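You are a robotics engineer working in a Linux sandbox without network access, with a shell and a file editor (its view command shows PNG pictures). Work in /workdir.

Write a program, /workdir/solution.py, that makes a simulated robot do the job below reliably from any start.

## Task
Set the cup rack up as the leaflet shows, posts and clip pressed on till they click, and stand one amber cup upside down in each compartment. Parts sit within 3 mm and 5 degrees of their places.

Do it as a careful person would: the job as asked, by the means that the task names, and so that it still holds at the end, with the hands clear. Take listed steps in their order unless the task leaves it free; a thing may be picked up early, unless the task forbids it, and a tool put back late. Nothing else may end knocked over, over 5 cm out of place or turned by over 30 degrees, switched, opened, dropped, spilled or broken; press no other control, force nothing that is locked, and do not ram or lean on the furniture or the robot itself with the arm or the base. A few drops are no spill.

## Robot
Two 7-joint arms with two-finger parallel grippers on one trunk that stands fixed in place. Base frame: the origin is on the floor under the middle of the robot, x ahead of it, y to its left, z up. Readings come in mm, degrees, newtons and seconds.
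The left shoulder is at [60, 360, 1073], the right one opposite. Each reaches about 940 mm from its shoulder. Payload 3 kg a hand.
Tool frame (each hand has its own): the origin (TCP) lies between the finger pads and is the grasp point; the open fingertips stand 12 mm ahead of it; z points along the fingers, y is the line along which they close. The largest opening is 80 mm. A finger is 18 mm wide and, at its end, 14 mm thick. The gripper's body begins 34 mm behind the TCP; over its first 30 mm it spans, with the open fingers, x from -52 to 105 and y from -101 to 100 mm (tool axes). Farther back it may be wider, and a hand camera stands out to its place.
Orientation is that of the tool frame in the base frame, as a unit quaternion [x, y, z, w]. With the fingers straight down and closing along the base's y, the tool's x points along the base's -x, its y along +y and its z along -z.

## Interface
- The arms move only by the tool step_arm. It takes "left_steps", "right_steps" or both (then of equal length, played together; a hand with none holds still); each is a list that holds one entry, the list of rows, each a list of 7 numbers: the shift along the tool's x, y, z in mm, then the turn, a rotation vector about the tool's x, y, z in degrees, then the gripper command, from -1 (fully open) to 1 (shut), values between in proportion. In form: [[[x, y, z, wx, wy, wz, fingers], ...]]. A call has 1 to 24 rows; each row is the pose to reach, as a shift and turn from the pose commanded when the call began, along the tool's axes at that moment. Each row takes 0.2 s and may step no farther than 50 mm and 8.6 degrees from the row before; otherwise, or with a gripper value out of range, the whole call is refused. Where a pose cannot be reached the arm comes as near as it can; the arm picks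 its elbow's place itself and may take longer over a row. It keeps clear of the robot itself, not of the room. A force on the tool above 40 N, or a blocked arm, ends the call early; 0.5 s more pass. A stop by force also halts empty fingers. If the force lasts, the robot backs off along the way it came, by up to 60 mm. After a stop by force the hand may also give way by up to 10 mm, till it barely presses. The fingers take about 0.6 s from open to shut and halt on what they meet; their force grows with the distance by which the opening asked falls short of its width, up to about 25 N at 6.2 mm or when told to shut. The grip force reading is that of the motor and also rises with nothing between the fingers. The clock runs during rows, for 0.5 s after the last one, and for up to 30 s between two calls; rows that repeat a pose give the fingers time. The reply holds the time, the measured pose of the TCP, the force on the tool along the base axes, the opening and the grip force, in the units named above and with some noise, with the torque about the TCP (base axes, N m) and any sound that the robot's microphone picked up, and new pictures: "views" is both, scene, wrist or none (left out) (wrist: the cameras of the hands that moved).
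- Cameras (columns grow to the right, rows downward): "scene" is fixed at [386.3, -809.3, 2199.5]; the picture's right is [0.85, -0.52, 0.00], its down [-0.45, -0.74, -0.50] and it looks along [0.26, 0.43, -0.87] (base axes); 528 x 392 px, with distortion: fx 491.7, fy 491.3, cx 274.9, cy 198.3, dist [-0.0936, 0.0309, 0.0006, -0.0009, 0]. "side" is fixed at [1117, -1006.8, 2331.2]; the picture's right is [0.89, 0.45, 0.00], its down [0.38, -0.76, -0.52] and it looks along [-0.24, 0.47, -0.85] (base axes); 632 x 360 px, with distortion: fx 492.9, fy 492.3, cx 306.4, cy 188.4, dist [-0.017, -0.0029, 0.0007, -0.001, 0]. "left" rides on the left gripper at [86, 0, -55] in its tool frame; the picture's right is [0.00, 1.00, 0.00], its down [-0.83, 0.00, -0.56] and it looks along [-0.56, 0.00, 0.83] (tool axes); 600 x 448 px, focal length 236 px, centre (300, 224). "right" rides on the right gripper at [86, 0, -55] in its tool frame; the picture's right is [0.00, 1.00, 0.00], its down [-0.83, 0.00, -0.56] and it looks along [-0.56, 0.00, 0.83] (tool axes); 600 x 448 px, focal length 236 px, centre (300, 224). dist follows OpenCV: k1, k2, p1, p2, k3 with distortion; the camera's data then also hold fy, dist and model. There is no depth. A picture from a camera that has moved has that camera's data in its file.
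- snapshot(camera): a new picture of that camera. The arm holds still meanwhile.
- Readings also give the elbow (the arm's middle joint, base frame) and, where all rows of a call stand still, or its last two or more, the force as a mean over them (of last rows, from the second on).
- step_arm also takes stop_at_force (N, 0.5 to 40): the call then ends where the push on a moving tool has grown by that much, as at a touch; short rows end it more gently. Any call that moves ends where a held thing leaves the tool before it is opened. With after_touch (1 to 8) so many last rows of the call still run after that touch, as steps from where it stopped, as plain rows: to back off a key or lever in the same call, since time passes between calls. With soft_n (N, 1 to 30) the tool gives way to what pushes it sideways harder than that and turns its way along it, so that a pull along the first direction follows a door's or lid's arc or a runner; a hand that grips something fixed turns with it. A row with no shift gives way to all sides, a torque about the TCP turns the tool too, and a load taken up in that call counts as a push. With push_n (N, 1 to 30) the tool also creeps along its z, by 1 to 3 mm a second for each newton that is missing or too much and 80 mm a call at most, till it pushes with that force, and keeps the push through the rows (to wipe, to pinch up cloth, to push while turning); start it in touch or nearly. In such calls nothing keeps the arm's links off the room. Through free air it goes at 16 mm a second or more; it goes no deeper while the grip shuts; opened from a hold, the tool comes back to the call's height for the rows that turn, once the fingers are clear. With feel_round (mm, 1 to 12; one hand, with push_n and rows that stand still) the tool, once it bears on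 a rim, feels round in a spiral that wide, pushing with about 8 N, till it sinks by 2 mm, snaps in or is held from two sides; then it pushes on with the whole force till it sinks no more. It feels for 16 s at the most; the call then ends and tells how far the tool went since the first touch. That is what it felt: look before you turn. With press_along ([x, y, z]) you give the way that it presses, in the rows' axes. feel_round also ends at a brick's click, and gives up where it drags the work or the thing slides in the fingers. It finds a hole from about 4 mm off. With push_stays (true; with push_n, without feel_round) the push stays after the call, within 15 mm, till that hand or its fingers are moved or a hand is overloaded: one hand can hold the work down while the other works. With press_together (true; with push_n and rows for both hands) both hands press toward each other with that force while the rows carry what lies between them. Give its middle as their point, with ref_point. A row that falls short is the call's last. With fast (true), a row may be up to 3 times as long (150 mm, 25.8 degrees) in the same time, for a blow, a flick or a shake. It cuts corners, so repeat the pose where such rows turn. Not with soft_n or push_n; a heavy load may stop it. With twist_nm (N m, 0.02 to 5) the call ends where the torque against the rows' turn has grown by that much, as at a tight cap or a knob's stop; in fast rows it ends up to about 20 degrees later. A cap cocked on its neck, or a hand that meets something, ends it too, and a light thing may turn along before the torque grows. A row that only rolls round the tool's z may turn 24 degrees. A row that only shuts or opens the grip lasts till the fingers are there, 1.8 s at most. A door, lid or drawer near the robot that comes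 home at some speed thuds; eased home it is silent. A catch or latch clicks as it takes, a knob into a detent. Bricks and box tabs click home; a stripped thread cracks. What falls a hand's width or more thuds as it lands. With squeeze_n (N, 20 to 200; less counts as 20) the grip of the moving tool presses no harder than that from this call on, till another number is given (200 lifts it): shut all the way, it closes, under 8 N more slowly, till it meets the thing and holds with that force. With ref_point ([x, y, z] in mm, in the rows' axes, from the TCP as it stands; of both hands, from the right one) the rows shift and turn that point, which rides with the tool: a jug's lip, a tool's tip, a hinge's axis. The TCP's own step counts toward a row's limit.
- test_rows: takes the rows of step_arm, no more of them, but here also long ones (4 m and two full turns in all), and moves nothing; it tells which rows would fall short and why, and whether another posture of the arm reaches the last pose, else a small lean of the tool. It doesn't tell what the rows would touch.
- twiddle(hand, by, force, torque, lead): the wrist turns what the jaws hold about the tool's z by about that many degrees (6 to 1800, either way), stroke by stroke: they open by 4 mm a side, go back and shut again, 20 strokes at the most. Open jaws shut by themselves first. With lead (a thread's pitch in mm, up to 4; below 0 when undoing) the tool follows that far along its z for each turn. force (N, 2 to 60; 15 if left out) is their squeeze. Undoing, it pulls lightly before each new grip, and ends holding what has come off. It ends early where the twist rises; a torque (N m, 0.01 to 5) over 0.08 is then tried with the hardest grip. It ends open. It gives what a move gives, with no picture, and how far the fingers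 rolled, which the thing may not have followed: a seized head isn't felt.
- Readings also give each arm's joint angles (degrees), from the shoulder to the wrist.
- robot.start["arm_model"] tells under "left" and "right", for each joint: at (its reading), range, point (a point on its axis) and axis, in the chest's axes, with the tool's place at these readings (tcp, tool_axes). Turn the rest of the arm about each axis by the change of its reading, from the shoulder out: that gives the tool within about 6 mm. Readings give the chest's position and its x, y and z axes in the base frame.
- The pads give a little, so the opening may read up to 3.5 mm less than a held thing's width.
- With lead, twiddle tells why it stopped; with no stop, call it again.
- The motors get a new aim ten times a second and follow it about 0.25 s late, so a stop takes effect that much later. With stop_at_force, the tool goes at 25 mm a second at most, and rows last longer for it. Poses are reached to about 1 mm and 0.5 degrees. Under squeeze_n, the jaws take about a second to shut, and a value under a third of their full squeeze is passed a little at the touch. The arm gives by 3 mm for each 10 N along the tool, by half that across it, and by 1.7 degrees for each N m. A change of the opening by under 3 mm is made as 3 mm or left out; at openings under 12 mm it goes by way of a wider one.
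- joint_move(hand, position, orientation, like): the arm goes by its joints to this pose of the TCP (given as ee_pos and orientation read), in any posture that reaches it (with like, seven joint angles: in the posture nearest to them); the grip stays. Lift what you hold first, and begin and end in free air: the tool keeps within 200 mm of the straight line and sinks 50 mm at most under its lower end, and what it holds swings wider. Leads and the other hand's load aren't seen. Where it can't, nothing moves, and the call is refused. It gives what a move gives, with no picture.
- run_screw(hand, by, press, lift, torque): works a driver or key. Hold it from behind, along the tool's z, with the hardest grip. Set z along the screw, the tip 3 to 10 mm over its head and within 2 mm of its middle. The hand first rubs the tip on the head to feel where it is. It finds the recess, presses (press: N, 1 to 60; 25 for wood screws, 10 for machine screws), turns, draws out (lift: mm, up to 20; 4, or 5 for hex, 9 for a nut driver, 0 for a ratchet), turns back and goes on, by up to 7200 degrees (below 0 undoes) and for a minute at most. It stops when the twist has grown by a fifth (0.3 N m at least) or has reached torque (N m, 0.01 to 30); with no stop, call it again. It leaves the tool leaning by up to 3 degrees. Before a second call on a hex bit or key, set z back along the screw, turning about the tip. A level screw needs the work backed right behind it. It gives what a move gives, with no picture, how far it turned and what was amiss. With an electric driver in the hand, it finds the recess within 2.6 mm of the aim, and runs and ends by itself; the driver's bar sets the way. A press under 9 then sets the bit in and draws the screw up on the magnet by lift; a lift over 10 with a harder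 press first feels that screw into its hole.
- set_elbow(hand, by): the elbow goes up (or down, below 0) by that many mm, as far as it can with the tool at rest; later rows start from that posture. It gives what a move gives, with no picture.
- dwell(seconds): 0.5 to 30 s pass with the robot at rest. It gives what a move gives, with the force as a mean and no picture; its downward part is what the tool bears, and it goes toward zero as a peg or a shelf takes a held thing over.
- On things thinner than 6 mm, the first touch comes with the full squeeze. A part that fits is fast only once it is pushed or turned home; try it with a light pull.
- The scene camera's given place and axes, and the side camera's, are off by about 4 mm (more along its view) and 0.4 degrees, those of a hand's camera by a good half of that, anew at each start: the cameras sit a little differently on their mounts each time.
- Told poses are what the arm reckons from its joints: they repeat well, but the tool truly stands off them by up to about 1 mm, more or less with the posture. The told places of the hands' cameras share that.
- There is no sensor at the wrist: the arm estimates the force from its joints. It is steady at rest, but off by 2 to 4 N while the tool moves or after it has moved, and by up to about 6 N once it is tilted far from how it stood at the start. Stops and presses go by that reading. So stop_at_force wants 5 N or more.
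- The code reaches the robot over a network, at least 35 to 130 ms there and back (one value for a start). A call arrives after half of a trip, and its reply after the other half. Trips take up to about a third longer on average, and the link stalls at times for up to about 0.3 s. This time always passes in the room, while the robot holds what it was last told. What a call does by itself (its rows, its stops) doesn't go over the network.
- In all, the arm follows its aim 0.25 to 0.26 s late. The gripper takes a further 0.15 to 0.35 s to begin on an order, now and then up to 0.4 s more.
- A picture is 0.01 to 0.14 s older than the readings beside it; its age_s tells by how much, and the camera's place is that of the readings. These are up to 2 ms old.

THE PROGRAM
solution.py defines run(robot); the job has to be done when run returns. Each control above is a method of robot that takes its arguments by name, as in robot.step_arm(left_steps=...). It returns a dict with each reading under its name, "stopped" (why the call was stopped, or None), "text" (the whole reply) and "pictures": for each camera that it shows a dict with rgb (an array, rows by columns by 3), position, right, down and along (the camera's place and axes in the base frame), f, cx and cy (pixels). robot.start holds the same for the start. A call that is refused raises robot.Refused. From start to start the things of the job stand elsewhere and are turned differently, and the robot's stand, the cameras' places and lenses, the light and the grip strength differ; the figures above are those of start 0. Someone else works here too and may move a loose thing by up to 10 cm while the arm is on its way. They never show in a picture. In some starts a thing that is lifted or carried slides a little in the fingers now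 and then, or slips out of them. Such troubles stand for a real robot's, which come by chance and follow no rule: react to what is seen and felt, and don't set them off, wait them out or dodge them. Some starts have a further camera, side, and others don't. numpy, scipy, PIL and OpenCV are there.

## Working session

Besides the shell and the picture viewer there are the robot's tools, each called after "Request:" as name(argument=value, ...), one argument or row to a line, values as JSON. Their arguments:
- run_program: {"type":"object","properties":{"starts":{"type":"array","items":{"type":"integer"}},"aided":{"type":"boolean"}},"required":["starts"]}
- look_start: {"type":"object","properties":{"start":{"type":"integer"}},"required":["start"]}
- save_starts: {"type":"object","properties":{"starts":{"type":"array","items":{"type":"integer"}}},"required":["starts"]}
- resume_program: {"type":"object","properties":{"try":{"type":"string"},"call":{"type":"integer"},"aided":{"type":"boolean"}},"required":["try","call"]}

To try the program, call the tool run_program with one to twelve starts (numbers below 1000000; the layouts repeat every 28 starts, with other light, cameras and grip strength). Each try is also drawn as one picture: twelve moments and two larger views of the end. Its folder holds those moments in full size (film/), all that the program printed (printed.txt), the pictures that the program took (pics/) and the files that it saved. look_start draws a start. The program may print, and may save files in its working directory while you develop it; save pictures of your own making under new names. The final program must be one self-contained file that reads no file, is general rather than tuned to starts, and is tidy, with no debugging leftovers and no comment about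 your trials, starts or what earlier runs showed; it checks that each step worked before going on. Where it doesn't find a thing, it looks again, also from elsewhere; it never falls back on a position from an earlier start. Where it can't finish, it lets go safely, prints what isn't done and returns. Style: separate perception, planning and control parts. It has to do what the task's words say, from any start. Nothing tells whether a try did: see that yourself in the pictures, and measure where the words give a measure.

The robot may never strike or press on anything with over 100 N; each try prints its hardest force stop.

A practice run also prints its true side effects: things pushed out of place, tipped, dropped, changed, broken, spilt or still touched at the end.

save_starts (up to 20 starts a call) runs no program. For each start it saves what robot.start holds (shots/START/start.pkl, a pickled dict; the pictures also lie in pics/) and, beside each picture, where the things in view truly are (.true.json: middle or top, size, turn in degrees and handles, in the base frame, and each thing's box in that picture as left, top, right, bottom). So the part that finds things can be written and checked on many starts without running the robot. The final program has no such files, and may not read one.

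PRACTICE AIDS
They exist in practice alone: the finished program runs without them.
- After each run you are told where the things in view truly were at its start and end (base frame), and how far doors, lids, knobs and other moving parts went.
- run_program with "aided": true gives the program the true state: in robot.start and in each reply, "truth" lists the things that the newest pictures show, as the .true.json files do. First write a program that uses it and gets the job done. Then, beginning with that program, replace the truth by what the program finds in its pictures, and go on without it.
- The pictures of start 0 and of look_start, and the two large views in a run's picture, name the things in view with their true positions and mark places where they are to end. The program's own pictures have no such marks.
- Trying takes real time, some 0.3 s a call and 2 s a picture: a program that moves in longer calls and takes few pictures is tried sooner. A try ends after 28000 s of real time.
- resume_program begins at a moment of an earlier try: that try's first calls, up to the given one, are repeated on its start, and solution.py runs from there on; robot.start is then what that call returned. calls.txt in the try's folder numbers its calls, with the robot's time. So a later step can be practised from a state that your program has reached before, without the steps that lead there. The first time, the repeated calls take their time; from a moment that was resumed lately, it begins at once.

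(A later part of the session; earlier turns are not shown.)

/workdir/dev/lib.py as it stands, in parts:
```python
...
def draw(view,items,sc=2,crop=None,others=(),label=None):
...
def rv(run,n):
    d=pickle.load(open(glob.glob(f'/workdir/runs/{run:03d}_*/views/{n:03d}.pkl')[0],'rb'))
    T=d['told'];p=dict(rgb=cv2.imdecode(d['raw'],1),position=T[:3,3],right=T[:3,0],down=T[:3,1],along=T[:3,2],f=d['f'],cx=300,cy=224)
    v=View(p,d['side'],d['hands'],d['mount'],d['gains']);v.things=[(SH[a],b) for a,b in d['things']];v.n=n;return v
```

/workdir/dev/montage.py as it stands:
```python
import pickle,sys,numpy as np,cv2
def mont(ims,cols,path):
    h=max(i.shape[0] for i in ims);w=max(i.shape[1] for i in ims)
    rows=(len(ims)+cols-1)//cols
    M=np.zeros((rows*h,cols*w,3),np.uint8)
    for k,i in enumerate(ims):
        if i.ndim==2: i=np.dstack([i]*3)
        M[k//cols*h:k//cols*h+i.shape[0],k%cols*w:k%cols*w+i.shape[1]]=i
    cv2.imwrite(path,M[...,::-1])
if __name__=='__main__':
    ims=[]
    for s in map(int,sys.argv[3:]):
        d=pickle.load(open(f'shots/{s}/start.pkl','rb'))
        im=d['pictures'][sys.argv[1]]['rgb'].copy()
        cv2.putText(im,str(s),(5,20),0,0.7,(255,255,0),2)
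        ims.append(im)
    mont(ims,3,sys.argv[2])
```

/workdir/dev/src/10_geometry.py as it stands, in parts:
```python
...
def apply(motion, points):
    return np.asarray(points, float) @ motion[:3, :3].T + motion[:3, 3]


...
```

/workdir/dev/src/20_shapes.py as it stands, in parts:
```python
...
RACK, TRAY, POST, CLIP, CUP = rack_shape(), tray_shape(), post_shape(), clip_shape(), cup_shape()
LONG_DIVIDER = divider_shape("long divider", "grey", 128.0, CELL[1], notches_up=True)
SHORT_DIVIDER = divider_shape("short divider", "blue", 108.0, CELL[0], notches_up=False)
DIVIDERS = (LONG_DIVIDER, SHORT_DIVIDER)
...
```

Request:
run_program(
  starts=[0],
  aided=true,
)

```text
start 0: the program ran to its end; ended at 601 s after 316 calls; force stops 1, the hardest at 43 N; side effects: none; picture: runs/006_start0/film.png
truly, at the start (base frame, mm): cup rack middle [769.0, -125.0, 771.0], turned -96.0 degrees; long divider middle [739.0, 183.0, 770.0], turned -91.0 degrees; long divider middle [787.0, 183.0, 770.0], turned -91.0 degrees; short divider middle [835.0, 182.0, 770.0], turned -91.0 degrees; short divider middle [883.0, 181.0, 770.0], turned -91.0 degrees; amber cup middle [855.0, -336.0, 796.0], turned -90.0 degrees; amber cup middle [855.0, -420.0, 796.0], turned -90.0 degrees; amber cup middle [855.0, -504.0, 796.0], turned -90.0 degrees; amber cup middle [775.0, -336.0, 796.0], turned -90.0 degrees; amber cup middle [775.0, -420.0, 796.0], turned -90.0 degrees; amber cup middle [775.0, -504.0, 796.0], turned -90.0 degrees; amber cup middle [695.0, -336.0, 796.0], turned -90.0 degrees; amber cup middle [695.0, -420.0, 796.0], turned -90.0 degrees; amber cup middle [695.0, -504.0, 796.0], turned -90.0 degrees; stacking post middle [679.0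, 296.0, 778.0], turned -91.0 degrees; stacking post middle [678.0, 246.0, 778.0], turned -91.0 degrees
truly, at the end (base frame, mm): cup rack middle [698.0, -123.0, 771.0], turned -90.0 degrees; long divider middle [734.0, -124.0, 768.0], turned -90.0 degrees; long divider middle [662.0, -123.0, 768.0], turned -90.0 degrees; short divider middle [698.0, -81.0, 768.0], turned 0.0 degrees; short divider middle [698.0, -166.0, 768.0], turned 0.0 degrees; amber cup middle [833.0, -334.0, 796.0], turned -90.0 degrees; amber cup middle [624.0, -124.0, 792.0], turned -45.0 degrees; amber cup middle [636.0, -199.0, 796.0], turned -59.0 degrees; amber cup middle [703.0, -212.0, 792.0], turned -62.0 degrees; amber cup middle [698.0, -123.0, 792.0], turned -31.0 degrees; amber cup middle [772.0, -124.0, 792.0], turned -30.0 degrees; amber cup middle [697.0, -344.0, 796.0], turned -90.0 degrees; amber cup middle [772.0, -211.0, 792.0], turned -90.0 degrees; amber cup middle [772.0, -38.0, 792.0], turned -30.0 degrees; stacking post middle [621.0, -228.0, 760.0], turned -130.0 degrees; stacking post middle [593.0, 2.0, 821.0], turned -75.0 degrees
```

```bash
cd /workdir/runs/006_start0; grep -E "^==|held|left \[|seated|stopped|sound|part|^\[" log.txt | cut -c1-260 | head -120; tail -2 log.txt
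```

```text
[ 1.36 -1.06 -1.91  0.32 -0.08  0.22] [ 769.53 -125.5   741.12    0.     -0.     -6.45] 0.5375972728337659
[-1.51  0.32 -1.54  0.04 -0.02  0.39] [ 768.39 -125.73  740.9    -0.      0.     -6.45] 0.4836462686196545
[775.59 182.37 740.72   0.03  -0.11  -0.88] 0.49793542468234925
== far long divider ('right', np.float64(14.58755772387132), np.float64(12.098787789197644), np.float64(-270.930125295062), np.float64(-270.19965038607506), np.float64(14.683167988128503), np.float64(106.93969311027149))
  part [-0.07 -0.39  0.65 -0.03 -0.22  0.1 ] 0.6622942915332595 400 (1.0, 0.925)
  held [ 0.49 -0.26 -0.03  1.51  0.3  -0.5 ] 0.37 565 [0.33 0.04 0.32 0.11 0.21 0.04]
  held [ 0.09  0.05  0.73  0.09 -0.44 -0.07] 0.4 570 [0.33 0.04 0.27 0.11 0.17 0.04]
#39 t=76.4 w=79  R [ 732.1 -141.7  788.5] gap 3.4 F [ 2.1 -1.2 -2.1] {'stop_at_force': 8} {'stopped': "stopped in row 15 (right hand): the force on the tool changed by as much as was asked; the commanded pose now lies on the row's line, as far along as the too
  left [ 0.9  -0.04  0.09 -0.49 -0.19  0.18]
  seated [ 0.09 -0.17  4.19 -0.13 -0.34 -0.02] 0.47 394
== near long divider ('left', np.float64(1.2756396663550467), np.float64(0.10969475738411916), np.float64(-91.11801671186176), np.float64(-90.13667214396168), np.float64(108.21253643147111), np.float64(33.61961066625429))
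  part [ 0.51  0.84  0.83 -0.   -0.62 -0.01] 0.7835966148295461 385 (1.0, 0.9)
  held [ 0.77 -0.56 -0.13 -0.25  0.16  0.08] 0.51 363 [0.26 0.05 0.26 0.44 0.19 0.05]
  held [ 0.32 -0.1   0.41 -0.88 -0.22 -0.02] 0.53 421 [0.31 0.04 0.3  0.25 0.21 0.04]
#55 t=103.6 w=108  L [ 658.4 -123.7  791.2] gap 3.4 F [ 1.2 -1.   2.2] {'stop_at_force': 8} {'stopped': "stopped in row 15 (left hand): the force on the tool changed by as much as was asked; the commanded pose now lies on the row's line, as far along as the to
  left [ 0.42 -1.14  3.87 -0.3  -0.07  0.14]
  seated [ 0.14  0.3   1.74  0.07 -0.31  0.02] 0.68 389
== left short divider ('left', np.float64(1.1155816069396398), np.float64(0.053846755473614394), np.float64(-90.89966670395292), np.float64(-0.08745736468247856), np.float64(61.716555942283094), np.float64(31.93888984009402))
  part [-0.45  0.13  0.59  0.02  0.6  -0.04] 0.7984602305786559 362 (1.0, 0.975)
  held [ 1.54  0.98 -0.21  0.16  0.4  -0.92] 0.28 421 [0.37 0.08 0.34 0.46 0.29 0.07]
  held [-0.24  0.1   0.18 -0.22 -0.59  0.82] 0.44 361 [0.36 0.05 0.36 0.6  0.3  0.05]
#70 t=128.9 w=135  L [695.8 -79.1 788.5] gap 3.4 F [-0.4 -1.5  0.3] {'stop_at_force': 8} {'stopped': "stopped in row 15 (left hand): the force on the tool changed by as much as was asked; the commanded pose now lies on the row's line, as far along as the tool 
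  left [-0.32 -0.26  1.08 -0.15  0.17 -0.  ]
  seated [ 0.59  0.15  2.94 -0.14 -0.88 -0.  ] 0.8 331
== right short divider ('left', np.float64(16.31744055746247), np.float64(11.86420279028502), np.float64(-90.89846641961307), np.float64(-0.10889191675178722), np.float64(25.23134899577076), np.float64(23.19632615403782))
  part [-0.25  1.1   0.83  0.03  0.37 -0.01] 0.7349408826021991 276 (1.0, 1.0)
  held [ 1.21 -0.3  -2.3   0.02 -0.4  -0.07] 0.41 330 [0.19 0.04 0.37 0.29 0.34 0.07]
  held [-0.47 -0.28  0.22 -0.16  0.26 -0.05] 0.43 331 [0.16 0.05 0.36 0.22 0.33 0.05]
#86 t=155.7 w=164  L [ 676.6 -165.   786.4] gap 3.4 F [ 0.4 -1.3  2.5] {'stop_at_force': 8} {'stopped': "stopped in row 16 (left hand): the force on the tool changed by as much as was asked; the commanded pose now lies on the row's line, as far along as the to
  left [-0.47 -0.51  0.94  0.21 -0.11 -0.01]
  seated [ 0.2  -0.32  2.    0.37 -0.42 -0.05] 0.77 287
== far right post ('right', np.float64(0.08199874023330278), np.float64(0.5292873134878846), np.float64(-315.9560337716175), np.float64(-345.1226862951301), np.float64(46.95323107240688), np.float64(58.852481220669574))
  part [-0.57  0.14 -0.6   0.01 -0.01  0.  ] 0.29062235209497894 82 (0.9044299125671387, 1.0)
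  held [-0.28  0.03 -0.46  0.01 -0.83  0.  ] 0.48 80 [0.86 0.25 0.73 0.46 0.96 1.  ]
  held [ 0.58 -0.51 -0.34  0.07  0.05 -0.  ] 0.45 80 [0.89 0.24 0.76 0.45 1.03 1.  ]
#105 t=191.9 w=198  R [ 801.8 -247.2  846.4] gap 17.1 F [0.4 0.6 0. ] {'stop_at_force': 8} {'stopped': "stopped in row 7 (right hand): the force on the tool changed by as much as was asked; the commanded pose now lies on the row's line, as far along as the too
  left [ 1.05 -0.87  1.71 -0.34 -0.06 -0.11]
  left [ 1.05 -0.26  0.21 -0.2  -0.24  0.  ]
  seated [ 0.27  0.52 -1.82 -0.09  0.3  -0.  ] 0.55 68
== far left post ('right', np.float64(4.852073766479726), np.float64(15.952769081445098), np.float64(-315.98414011977223), np.float64(-330.02611854445047), np.float64(62.84617116643369), np.float64(34.01371955083209))
  part [ 0.6   0.44 -0.83  0.01 -0.03  0.  ] 0.38362950826253656 78 (0.9592716693878174, 1.0)
  held [ 1.88 -0.2  -3.77 -0.13 -0.28  0.04] 0.37 88 [0.78 0.25 0.6  0.49 1.18 0.97]
  held [ 0.26 -0.   -0.22  0.01 -0.47 -0.  ] 0.36 88 [0.7  0.23 0.56 0.51 1.18 0.97]
#124 t=228.2 w=233  R [802.4   3.5 844.1] gap 17.1 F [ 0.1 -0.9 -1.3] {'stop_at_force': 8} {'stopped': "stopped in row 7 (right hand): the force on the tool changed by as much as was asked; the commanded pose now lies on the row's line, as far along as the too
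  left [ 0.29 -0.09  2.68 -0.07 -0.37 -0.07]
  left [ 0.4   0.46  1.08  0.18 -0.36 -0.05]
  seated [ 0.59  1.16 -2.45 -0.29  0.28 -0.  ] 0.48 65
== near left post ('left', np.float64(0.37895957869764807), np.float64(0.09465908161857328), np.float64(-45.61172218971066), np.float64(-30.336189358357984), np.float64(228.1402695234189), np.float64(167.2672575933659))
  part [ 0.02 -0.24 -0.28  0.02 -0.03  0.  ] 0.36960896460214876 81 (0.940828800201416, 1.0)
  held [ 1.53  0.2  -1.53  0.   -1.93  0.  ] 0.29 76 [0.94 0.23 0.76 0.42 0.96 1.  ]
  held [ 0.47  0.22 -1.37  0.47 -0.46  0.02] 0.27 73 [1.05 0.24 0.89 0.44 0.97 1.  ]
#142 t=259.7 w=264  L [593.2   1.7 845.1] gap 17.1 F [ 1.  -1.2  2.8] {'stop_at_force': 8} {'stopped': "stopped in row 7 (left hand): the force on the tool changed by as much as was asked; the commanded pose now lies on the row's line, as far along as the tool
  left [ 0.19 -0.55  2.26  0.12  0.36 -0.04]
  left [ 0.91 -1.16  0.54 -0.2   0.02 -0.04]
  seated [ 0.53 -0.38 -2.17  0.07  0.06  0.  ] 0.52 68
== near right post ('left', np.float64(3.721943038581771), np.float64(7.880929317793431), np.float64(-0.7975292442274622), np.float64(-45.368445237853734), np.float64(261.5940943658743), np.float64(26.93822252800271))
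  part [ 0.93 -0.06 -0.85 -0.02 -0.02 -0.  ] 0.45417483320887914 78 (1.0, 1.0)
  held [-0.5   0.26 -0.28  0.21  0.16 -0.03] 0.39 78 [0.78 0.18 0.68 0.39 1.18 0.99]
  held [ 0.81  0.08 -0.87  0.   -1.44 -0.  ] 0.35 74 [0.8  0.18 0.65 0.39 1.03 0.99]
#161 t=290.1 w=296  L [ 603.1 -220.4  913. ] gap 17.1 F [ 1.5 -1.4 -0.3] {'stop_at_force': 8} {'stopped': 'stopped in row 3 (left hand): the force on the tool passed its limit at 43 N (the readings are from after the stop) (hand on the other arm); the commande
  left [-9.78 23.94 69.2  -3.58 -3.15 -0.21]
  left [-10.06  23.16 -11.31  -3.71  -2.84  -0.22]
  seated [-0.3   0.39 -0.47 -0.04  0.01  0.  ] 0.01 78
== clip ('left', np.float64(1.1234235988434513), np.float64(0.12628000820672014), np.float64(-90.93715595313301), np.float64(-90.33041541818322), np.float64(174.58481596647107), np.float64(91.55408026179043))
  part [-3.58 -0.98  0.94  0.    0.04 -0.11] 0.3730822091975707 116 (0.9627893567085266, 1.0)
  held [ 3.33 -0.04 -4.85  0.33  3.95 -0.06] 0.35 102 [0.65 0.21 0.43 0.43 0.5  0.65]
  held [ 0.84 -0.02 -0.6  -0.11  0.2  -0.11] 0.4 103 [0.6  0.23 0.38 0.42 0.46 0.6 ]
#181 t=328.9 w=335  L [ 585.7 -127.9  813.2] gap 12.7 F [-0.4 -1.9  0.6] {'stop_at_force': 8} {'stopped': "stopped in row 8 (left hand): the force on the tool changed by as much as was asked; the commanded pose now lies on the row's line, as far along as the t
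  left [ 0.36 -0.15  4.02 -0.31 -0.06 -0.34]
  left [ 0.64 -1.19  2.31 -0.39 -0.3  -0.26]
  seated [ 0.28 -0.5   4.16  0.08  0.02 -0.06] 0.47 92
== far left cup ('right', np.float64(1.7342925587430558), np.float64(5.0), np.float64(-30.00000000000003), np.float64(-330.2549212203089), np.float64(171.56136399407603), np.float64(43.24143151204839))
  part [ 0.66 -0.1  -0.02 -0.02 -0.03  0.  ] 0.2647165473469722 147 (0.7268131375312805, 1.0)
  held [ 2.24  0.48 -0.88  0.5  -1.58 -0.04] 0.31 238 [0.25 0.16 0.19 0.22 0.23 1.  ]
  left [ 0.5  -0.36  0.23 -0.15 -0.43  0.01]
  seated [-0.28 -0.28  1.4  -0.92 -0.95 -0.  ] 0.36 137
== far middle cup ('right', np.float64(0.29915128661245394), np.float64(0.0), np.float64(-30.00000000000003), np.float64(-330.3358386188622), np.float64(76.8456225888375), np.float64(56.894778896143976))
  part [ 0.41 -0.23  0.1   0.02 -0.06  0.  ] 0.23833720424881502 146 (0.9843382835388184, 1.0)
  held [ 1.54  0.24 -0.95  0.27 -0.67 -0.  ] 0.27 234 [0.27 0.15 0.17 0.23 0.26 1.  ]
#212 t=393.2 w=406  R [ 773.2 -123.3  829.9] gap 47.1 F [ 1.8 -1.  -1.4] {'stop_at_force': 8} {'stopped': "stopped in row 16 (right hand): the force on the tool changed by as much as was asked; the commanded pose now lies on the row's line, as far along as the
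  left [ 0.55 -0.62  0.03 -0.05 -0.05  0.  ]
  seated [ 0.04 -0.6   1.59 -0.67 -0.57 -0.  ] 0.3 138
== far right cup ('right', np.float64(0.6683629496539619), np.float64(0.0), np.float64(-30.00000000000003), np.float64(-30.32921004424341), np.float64(168.24124068639242), np.float64(80.17265288227702))
  part [ 0.88  0.31  0.83 -0.05  0.03 -0.  ] 0.22239468459948186 147 (0.7160489559173584, 1.0)
  held [ 2.93  0.04 -0.55 -0.08 -1.91 -0.  ] 0.26 246 [0.31 0.13 0.2  0.2  0.23 1.  ]
#225 t=417.8 w=432  R [ 774.4 -211.3  830.3] gap 47.1 F [ 1.3 -0.8 -1.6] {'stop_at_force': 8} {'stopped': "stopped in row 16 (right hand): the force on the tool changed by as much as was asked; the commanded pose now lies on the row's line, as far along as the
  left [ 0.82  0.4   0.57 -0.01  0.03  0.1 ]
  seated [ 1.32  0.12  1.78 -0.29 -0.73  0.  ] 0.33 141
== middle left cup ('right', np.float64(0.05002065277081938), np.float64(0.0), np.float64(0.0), np.float64(-330.3064464933384), np.float64(170.61217659007127), np.float64(90.18738094788569))
  part [ 0.83 -0.03  0.88  0.01 -0.04  0.  ] 0.24511982598494567 145 (0.6649167537689209, 1.0)
#234 t=432.2 w=445 travel R [ 695.6 -335.9  914.5] gap 37.2 F [ 2.2  0.7 -2.1]  {'stopped': 'stopped in row 4 (right hand): the held thing left the tool; the commanded pose is now the measured one', 'stops so far': '1, the hardest at 43 N', 'stopped in row 4 (
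  held [-0.61  0.    4.78  0.09 -2.39 -0.  ] 0.08 215 [1.07 0.6  0.53 0.54 0.86 1.  ]
  left [-0.73  0.3  -3.99  0.21  0.23  0.  ]
  seated [ 0.06  1.11  0.09 -0.36  0.09 -0.  ] 0.05 134
== middle middle cup ('right', np.float64(0.3460315162551504), np.float64(0.0), np.float64(-30.00000000000003), np.float64(-330.2589482872886), np.float64(88.67413160384183), np.float64(125.64894301899471))
  part [ 0.5  -0.51  0.94 -0.   -0.02 -0.  ] 0.23202764671468706 147 (1.0, 1.0)
  held [ 1.94 -0.02 -0.03  0.02 -1.46  0.  ] 0.26 236 [0.29 0.17 0.18 0.23 0.24 1.  ]
#254 t=479.1 w=485  R [ 699.8 -122.5  831.1] gap 47.1 F [ 1.   0.5 -0.3] {'stop_at_force': 8} {'stopped': "stopped in row 15 (right hand): the force on the tool changed by as much as was asked; the commanded pose now lies on the row's line, as far along as the
  left [-0.27  0.16  0.31  0.27  0.24 -0.24]
  seated [-0.62  0.25  2.34 -0.73 -0.75 -0.  ] 0.28 138
== middle right cup ('right', np.float64(0.18308279569991381), np.float64(0.0), np.float64(0.0), np.float64(-330.3045806852989), np.float64(90.78178341458954), np.float64(151.26405281027564))
  part [-0.41  0.12  1.41  0.   -0.04  0.  ] 0.2106221200008325 145 (0.9483329057693481, 1.0)
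  held [-1.34  0.16  0.6  -0.14  0.16 -0.  ] 0.27 236 [0.3  0.19 0.18 0.27 0.25 1.  ]
  left [ 0.28 -0.16 -0.62  0.02  0.07  0.  ]
  seated [-0.75 -0.62  1.55  0.34 -1.32 -0.  ] 0.29 134
== near left cup ('right', np.float64(3.1444483663498453), np.float64(5.0), np.float64(-14.999999999999972), np.float64(-0.33436420728529015), np.float64(27.676743927971643), np.float64(169.3050006616868))
  part [ 0.37 -0.2   0.23  0.04 -0.07  0.  ] 0.2650687788752322 147 (0.9571688175201416, 1.0)
#276 t=517.9 w=524 travel R [ 855.2 -336.4  946.1] gap 36.0 F [ 1.7  0.4 -1.2]  {'stopped': 'stopped in row 6 (right hand): the held thing left the tool; the commanded pose is now the measured one', 'stops so far': '1, the hardest at 43 N', 'stopped in row 6 (
  held [ 0.57 -0.05  1.94  0.05  1.58 -0.01] 0.03 215 [1.37 0.69 0.88 0.78 1.09 1.  ]
  left [ 0.83  0.07 -3.9  -0.09 -0.29  0.42]
  seated [-0.51 -0.69 -0.27 -0.26 -0.08 -0.  ] 0.04 130
== near middle cup ('right', np.float64(3.1909553136316102), np.float64(10.000000000000028), np.float64(-14.999999999999972), np.float64(-330.2537279849413), np.float64(42.39402666920898), np.float64(227.0174356344475))
  part [ 0.46 -0.33  0.23  0.03 -0.04  0.  ] 0.2982665239015163 147 (1.0, 1.0)
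  held [ 1.04 -0.46 -0.78 -0.65 -0.67  0.12] 0.27 222 [0.36 0.26 0.24 0.35 0.31 0.99]
#297 t=569.8 w=567  R [ 625.3 -121.8  831. ] gap 45.9 F [ 0.2 -0.8  0. ] {'stop_at_force': 8} {'stopped': "stopped in row 15 (right hand): the force on the tool changed by as much as was asked; the commanded pose now lies on the row's line, as far along as the
  left [-0.38 -0.41  0.76 -0.32  0.26 -0.07]
  seated [-1.41  0.61  1.86  0.35 -1.49 -0.  ] 0.33 117
== near right cup ('right', np.float64(3.0530801447778395), np.float64(10.000000000000028), np.float64(-14.999999999999972), np.float64(-345.28301716205806), np.float64(32.22001268792485), np.float64(255.5780158234552))
  part [ 0.38 -0.35  0.2   0.04 -0.06  0.  ] 0.2523190606017391 147 (0.9294441342353821, 1.0)
  held [ 1.67  0.11 -0.68 -0.15 -1.43  0.02] 0.28 211 [0.27 0.21 0.23 0.3  0.24 0.99]
#315 t=601.3 w=602 travel R [ 685.4 -122.1  959.9] gap 55.8 F [ 0.4 -0.1 -2.7]  {'stops so far': '1, the hardest at 43 N'}
#316 look right 
```

View /workdir/runs/006_start0/film.png

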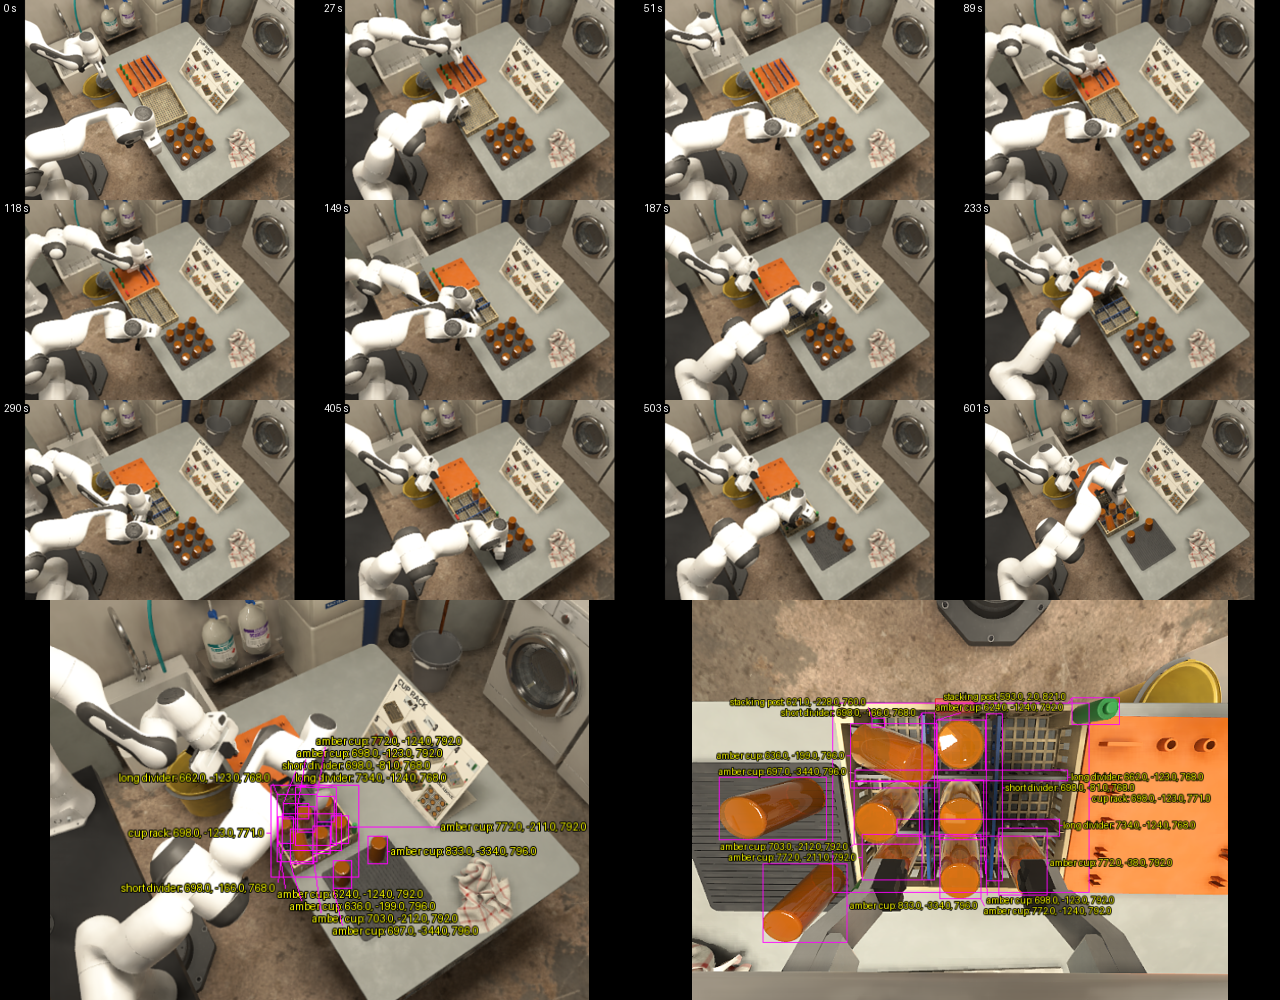

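```bash
cd /workdir/runs/006_start0; grep -i -c -E "click|sound|thud" log.txt; sed -n '/^#105 /,/^#109 /p;/^#181 /,/^#184 /p;/^#231 /,/^#234 /p;/^#273 /,/^#276 /p' log.txt | cut -c1-420; grep "track tray" log.txt | head -4; grep "track rack" log.txt | sed -n '1,12p'; cd /workdir/dev; cat > t3.py <<'E'
from lib import *
ims=[]
def near(v,sh,side):
    t=v.hands[side][0][:3,3];return min([p for s,p in v.things if s is sh],key=lambda p:np.linalg.norm(p[:3,3]-t+[0,0,sh.height]))
for n,sh,side in ((37,LONG_DIVIDER,'right'),(38,LONG_DIVIDER,'right'),(68,SHORT_DIVIDER,'left'),(69,SHORT_DIVIDER,'left'),(103,POST,'right'),(104,POST,'right'),(179,CLIP,'left'),(180,CLIP,'left'),(208,CUP,'right'),(209,CUP,'right'),(167,CLIP,'left'),(202,CUP,'right')):
    try: v=rv(6,n)
    except IndexError: print('no',n);continue
    p=near(v,sh,side)
    ims.append(draw(v,[(sh,p)],(1.5 if sh in DIVIDERS else 3)*(1 if v.side==side else 1.5),(apply(p,(0,0,sh.height/2)),400,400),label=n))
mont(ims,4,'a.png')
E
python3 t3.py; grep look /workdir/runs/006_start0/log.txt | awk '{printf $1" "}' | cut -c180-420
```

```text
0
#105 t=191.9 w=198  R [ 801.8 -247.2  846.4] gap 17.1 F [0.4 0.6 0. ] {'stop_at_force': 8} {'stopped': "stopped in row 7 (right hand): the force on the tool changed by as much as was asked; the commanded pose now lies on the row's line, as far along as the tool got", 'stopped in row 7 (right hand)': "the force on the tool changed by as much as was asked; the commanded pose now lies on the row's line, as far along as 
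  left [ 1.05 -0.87  1.71 -0.34 -0.06 -0.11]
#106 t=194.4 w=202  R [ 801.9 -246.7  844.9] gap 17.1 F [-8.6 -2.3 19.5] {'stop_at_force': 30} {'heard': 'snap'}
  left [ 1.05 -0.26  0.21 -0.2  -0.24  0.  ]
#107 t=196.0 w=204  R [ 801.9 -246.7  844.9] gap 17.1 F [-1.6 -2.2  9.1]  
#108 t=198.0 w=206 set_fingers R [ 801.7 -246.7  844.9] gap 28.2 F [-1.2 -1.7 -0.1]  
#109 t=199.8 w=207  R [ 801.6 -247.2  899.4] gap 28.2 F [-0.7  0.2 -1.6]  
#181 t=328.9 w=335  L [ 585.7 -127.9  813.2] gap 12.7 F [-0.4 -1.9  0.6] {'stop_at_force': 8} {'stopped': "stopped in row 8 (left hand): the force on the tool changed by as much as was asked; the commanded pose now lies on the row's line, as far along as the tool got", 'stops so far': '1, the hardest at 43 N', 'stopped in row 8 (left hand)': "the force on the tool changed by as much as was asked; the commanded pose n
  left [ 0.36 -0.15  4.02 -0.31 -0.06 -0.34]
#182 t=331.9 w=340  L [ 585.9 -128.9  811.5] gap 12.7 F [-6.6  5.1 23.6] {'stop_at_force': 30} {'stops so far': '1, the hardest at 43 N'}
  left [ 0.64 -1.19  2.31 -0.39 -0.3  -0.26]
#183 t=333.5 w=342  L [ 586.  -129.   811.5] gap 12.7 F [-2.4  0.9 11.1]  {'stops so far': '1, the hardest at 43 N'}
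#184 t=335.6 w=345 set_fingers L [ 585.9 -129.2  811.5] gap 21.7 F [ 0.  -1.7 -0.3]  {'stops so far': '1, the hardest at 43 N'}
#231 t=427.0 w=440  R [ 696.1 -335.6  834.3] gap 60.1 F [ 1.1 -1.  -2.3] {'stop_at_force': 10} {'stops so far': '1, the hardest at 43 N'}
#232 t=429.1 w=443 set_fingers R [ 696.5 -335.2  834.3] gap 47.1 F [ 0.7 -0.1 -1. ]  {'stops so far': '1, the hardest at 43 N'}
#233 t=430.9 w=444  R [ 695.8 -335.   859.8] gap 47.1 F [ 2.3 -0.1 -4.6]  {'stops so far': '1, the hardest at 43 N'}
#234 t=432.2 w=445 travel R [ 695.6 -335.9  914.5] gap 37.2 F [ 2.2  0.7 -2.1]  {'stopped': 'stopped in row 4 (right hand): the held thing left the tool; the commanded pose is now the measured one', 'stops so far': '1, the hardest at 43 N', 'stopped in row 4 (right hand)': 'the held thing left the tool; the commanded pose is now the measured one'}
#273 t=512.8 w=519  R [ 855.1 -336.1  833.7] gap 60.1 F [-0.4 -0.9 -0.5] {'stop_at_force': 10} {'stops so far': '1, the hardest at 43 N'}
#274 t=514.6 w=521 set_fingers R [ 855.1 -336.3  833.8] gap 45.9 F [ 0.1 -1.1 -0.5]  {'stops so far': '1, the hardest at 43 N'}
#275 t=516.4 w=523  R [ 855.1 -335.8  858.3] gap 45.9 F [ 1.7  0.2 -1.6]  {'stops so far': '1, the hardest at 43 N'}
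#276 t=517.9 w=524 travel R [ 855.2 -336.4  946.1] gap 36.0 F [ 1.7  0.4 -1.2]  {'stopped': 'stopped in row 6 (right hand): the held thing left the tool; the commanded pose is now the measured one', 'stops so far': '1, the hardest at 43 N', 'stopped in row 6 (right hand)': 'the held thing left the tool; the commanded pose is now the measured one'}
  track tray [775.27 181.94 741.16  -0.    -0.    -0.88] d [-0.32 -0.43  0.45 -0.04  0.11 -0.  ] 0.5 1573
  track tray [718.52 182.97 742.15   0.1    0.2   -0.89] d [ 0.83  0.15  0.99  0.1   0.2  -0.01] 0.45 1747
  track tray [719.35 182.12 742.03  -0.11   0.02  -1.12] d [ 0.85 -0.83 -0.12 -0.21 -0.18 -0.23] 0.45 1583
  track tray [719.26 182.56 741.2    0.03   0.05  -0.9 ] d [-0.1   0.43 -0.83  0.14  0.03  0.22] 0.46 1263
  track rack [ 769.45 -125.71  741.52    0.12   -0.08   -6.43] d [ 1.05  0.14  0.62  0.12 -0.07  0.02] 0.61 548
  track rack [ 695.58 -122.52  741.43    0.12   -0.04   -0.21] d [ 0.58 -0.52 -0.09  0.12 -0.04 -0.21] 0.59 590
  track rack [ 694.17 -122.1   741.     -0.01   -0.04   -0.11] d [-1.41  0.42 -0.43 -0.13  0.    0.1 ] 0.61 756
  track rack [ 695.54 -122.64  740.95    0.12   -0.03   -0.2 ] d [ 1.37 -0.54 -0.05  0.13  0.01 -0.09] 0.66 598
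  track rack [ 694.1  -122.17  740.99    0.01   -0.04   -0.14] d [-1.44  0.47  0.05 -0.11 -0.01  0.06] 0.62 752
  track rack [ 695.41 -122.68  741.02    0.12   -0.03   -0.19] d [ 1.31 -0.51  0.03  0.12  0.   -0.06] 0.66 599
  track rack [ 695.48 -121.97  741.02    0.11   -0.11   -0.14] d [ 0.06  0.71 -0.01 -0.02 -0.07  0.06] 0.56 977
  track rack [ 695.17 -121.75  741.36    0.09   -0.05   -0.12] d [-0.3   0.22  0.34 -0.02  0.06  0.02] 0.54 766
  track rack [ 694.14 -122.02  740.78   -0.13   -0.11   -0.11] d [-1.03 -0.27 -0.58 -0.21 -0.06  0.01] 0.53 860
  track rack [ 695.19 -121.76  741.23    0.07   -0.05   -0.12] d [ 1.05  0.26  0.45  0.2   0.06 -0.01] 0.52 788
  track rack [ 694.11 -122.03  740.8    -0.13   -0.12   -0.12] d [-1.08 -0.27 -0.43 -0.2  -0.08  0.01] 0.55 837
  track rack [ 694.28 -122.15  740.95   -0.14   -0.2    -0.09] d [ 0.17 -0.12  0.15 -0.01 -0.07  0.03] 0.57 1273
no 208
no 167
no 202
129 #132 #137 #138 #140 #141 #147 #149 #156 #157 #159 #160 #168 #171 #176 #177 #179 #180 #186 #189 #195 #196 #201 #203 #209 #210 #215 #217 #222 #223 #228 #230 #235 #236 #243 #245 #251 #252 #257 #259 #264 #265 #270 #272 #277 #278 #286 #288 #2
```

View /workdir/dev/a.png

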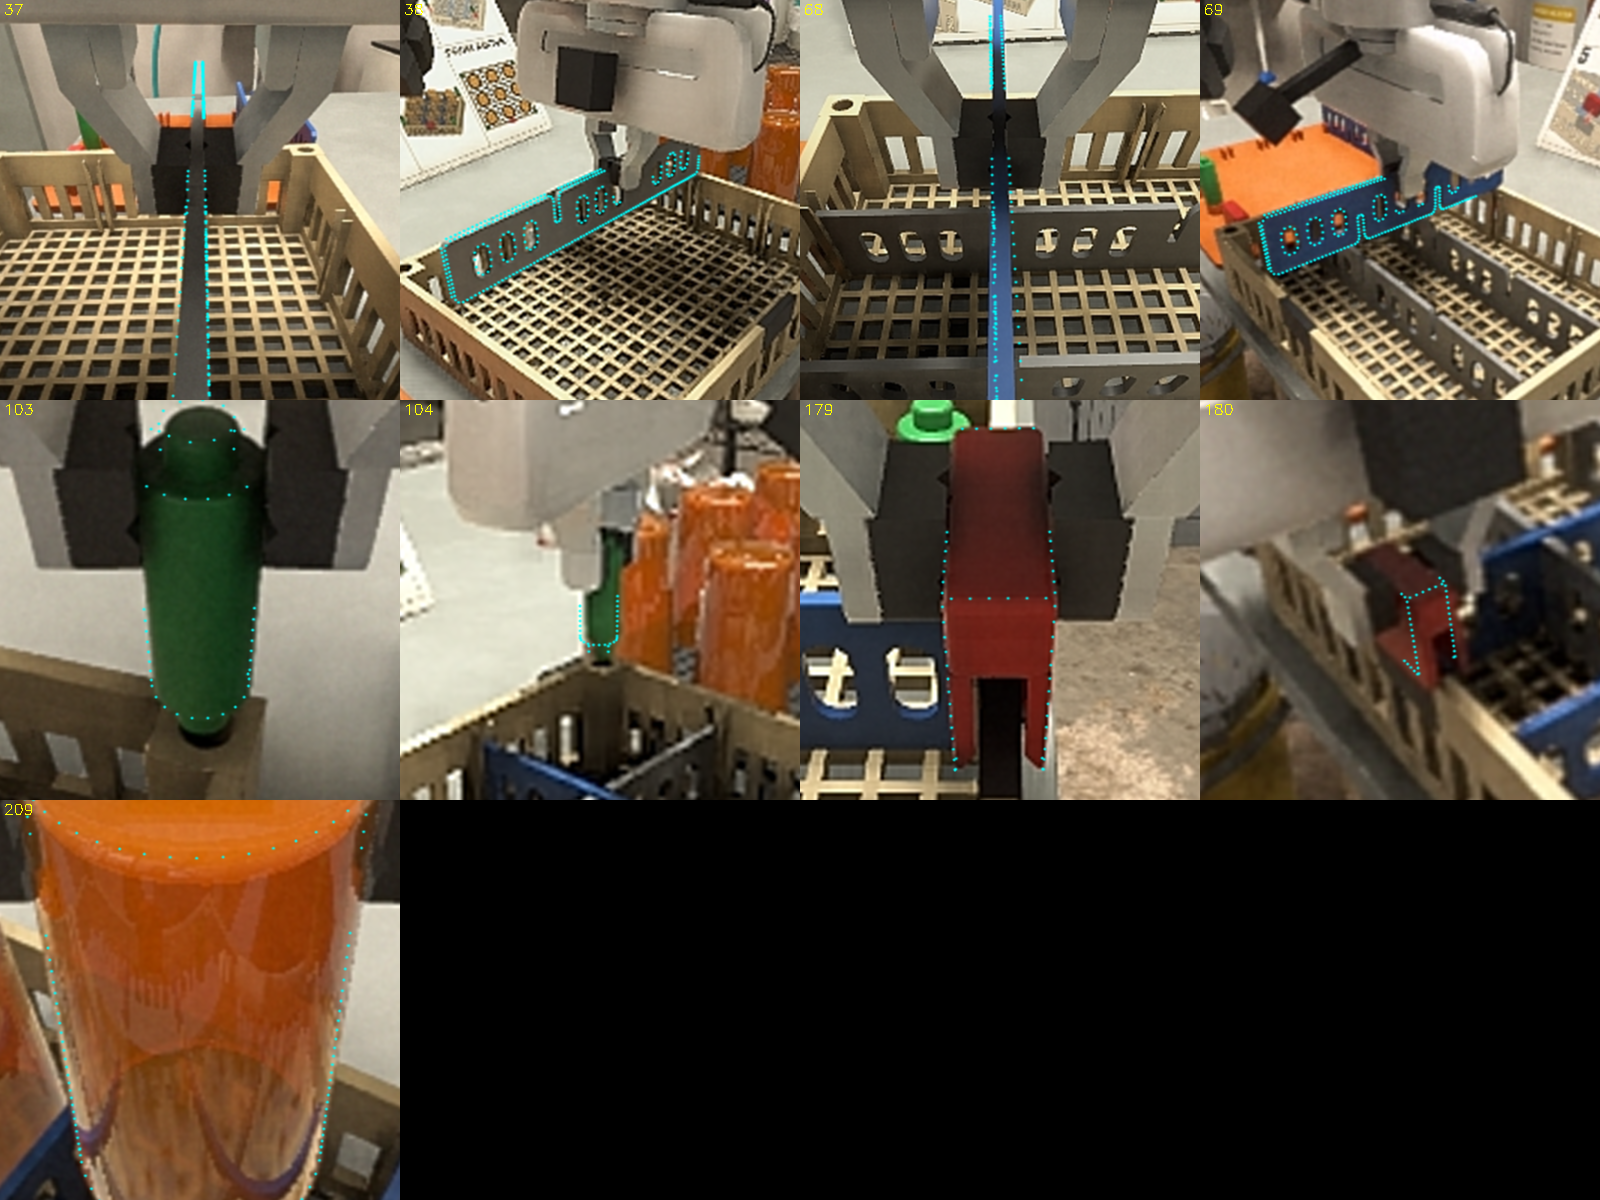

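```bash
cd /workdir/dev; wc -l src/*.py *.py; nproc; free -g
```

```text
  167 src/10_geometry.py
  131 src/20_shapes.py
  230 src/30_vision.py
   82 src/40_finding.py
   73 src/50_world.py
  125 src/60_planning.py
   74 src/70_arms.py
   37 base.py
   35 devlog.py
   20 e1.py
   21 e2.py
   20 e3.py
   79 e4.py
   45 geo.py
   40 lib.py
   17 montage.py
   23 t1.py
   17 t2.py
   10 t3.py
   17 v.py
 1263 total
2
               total        used        free      shared  buff/cache   available
Mem:               3           0           3           0           0           3
Swap:              0           0           0
```

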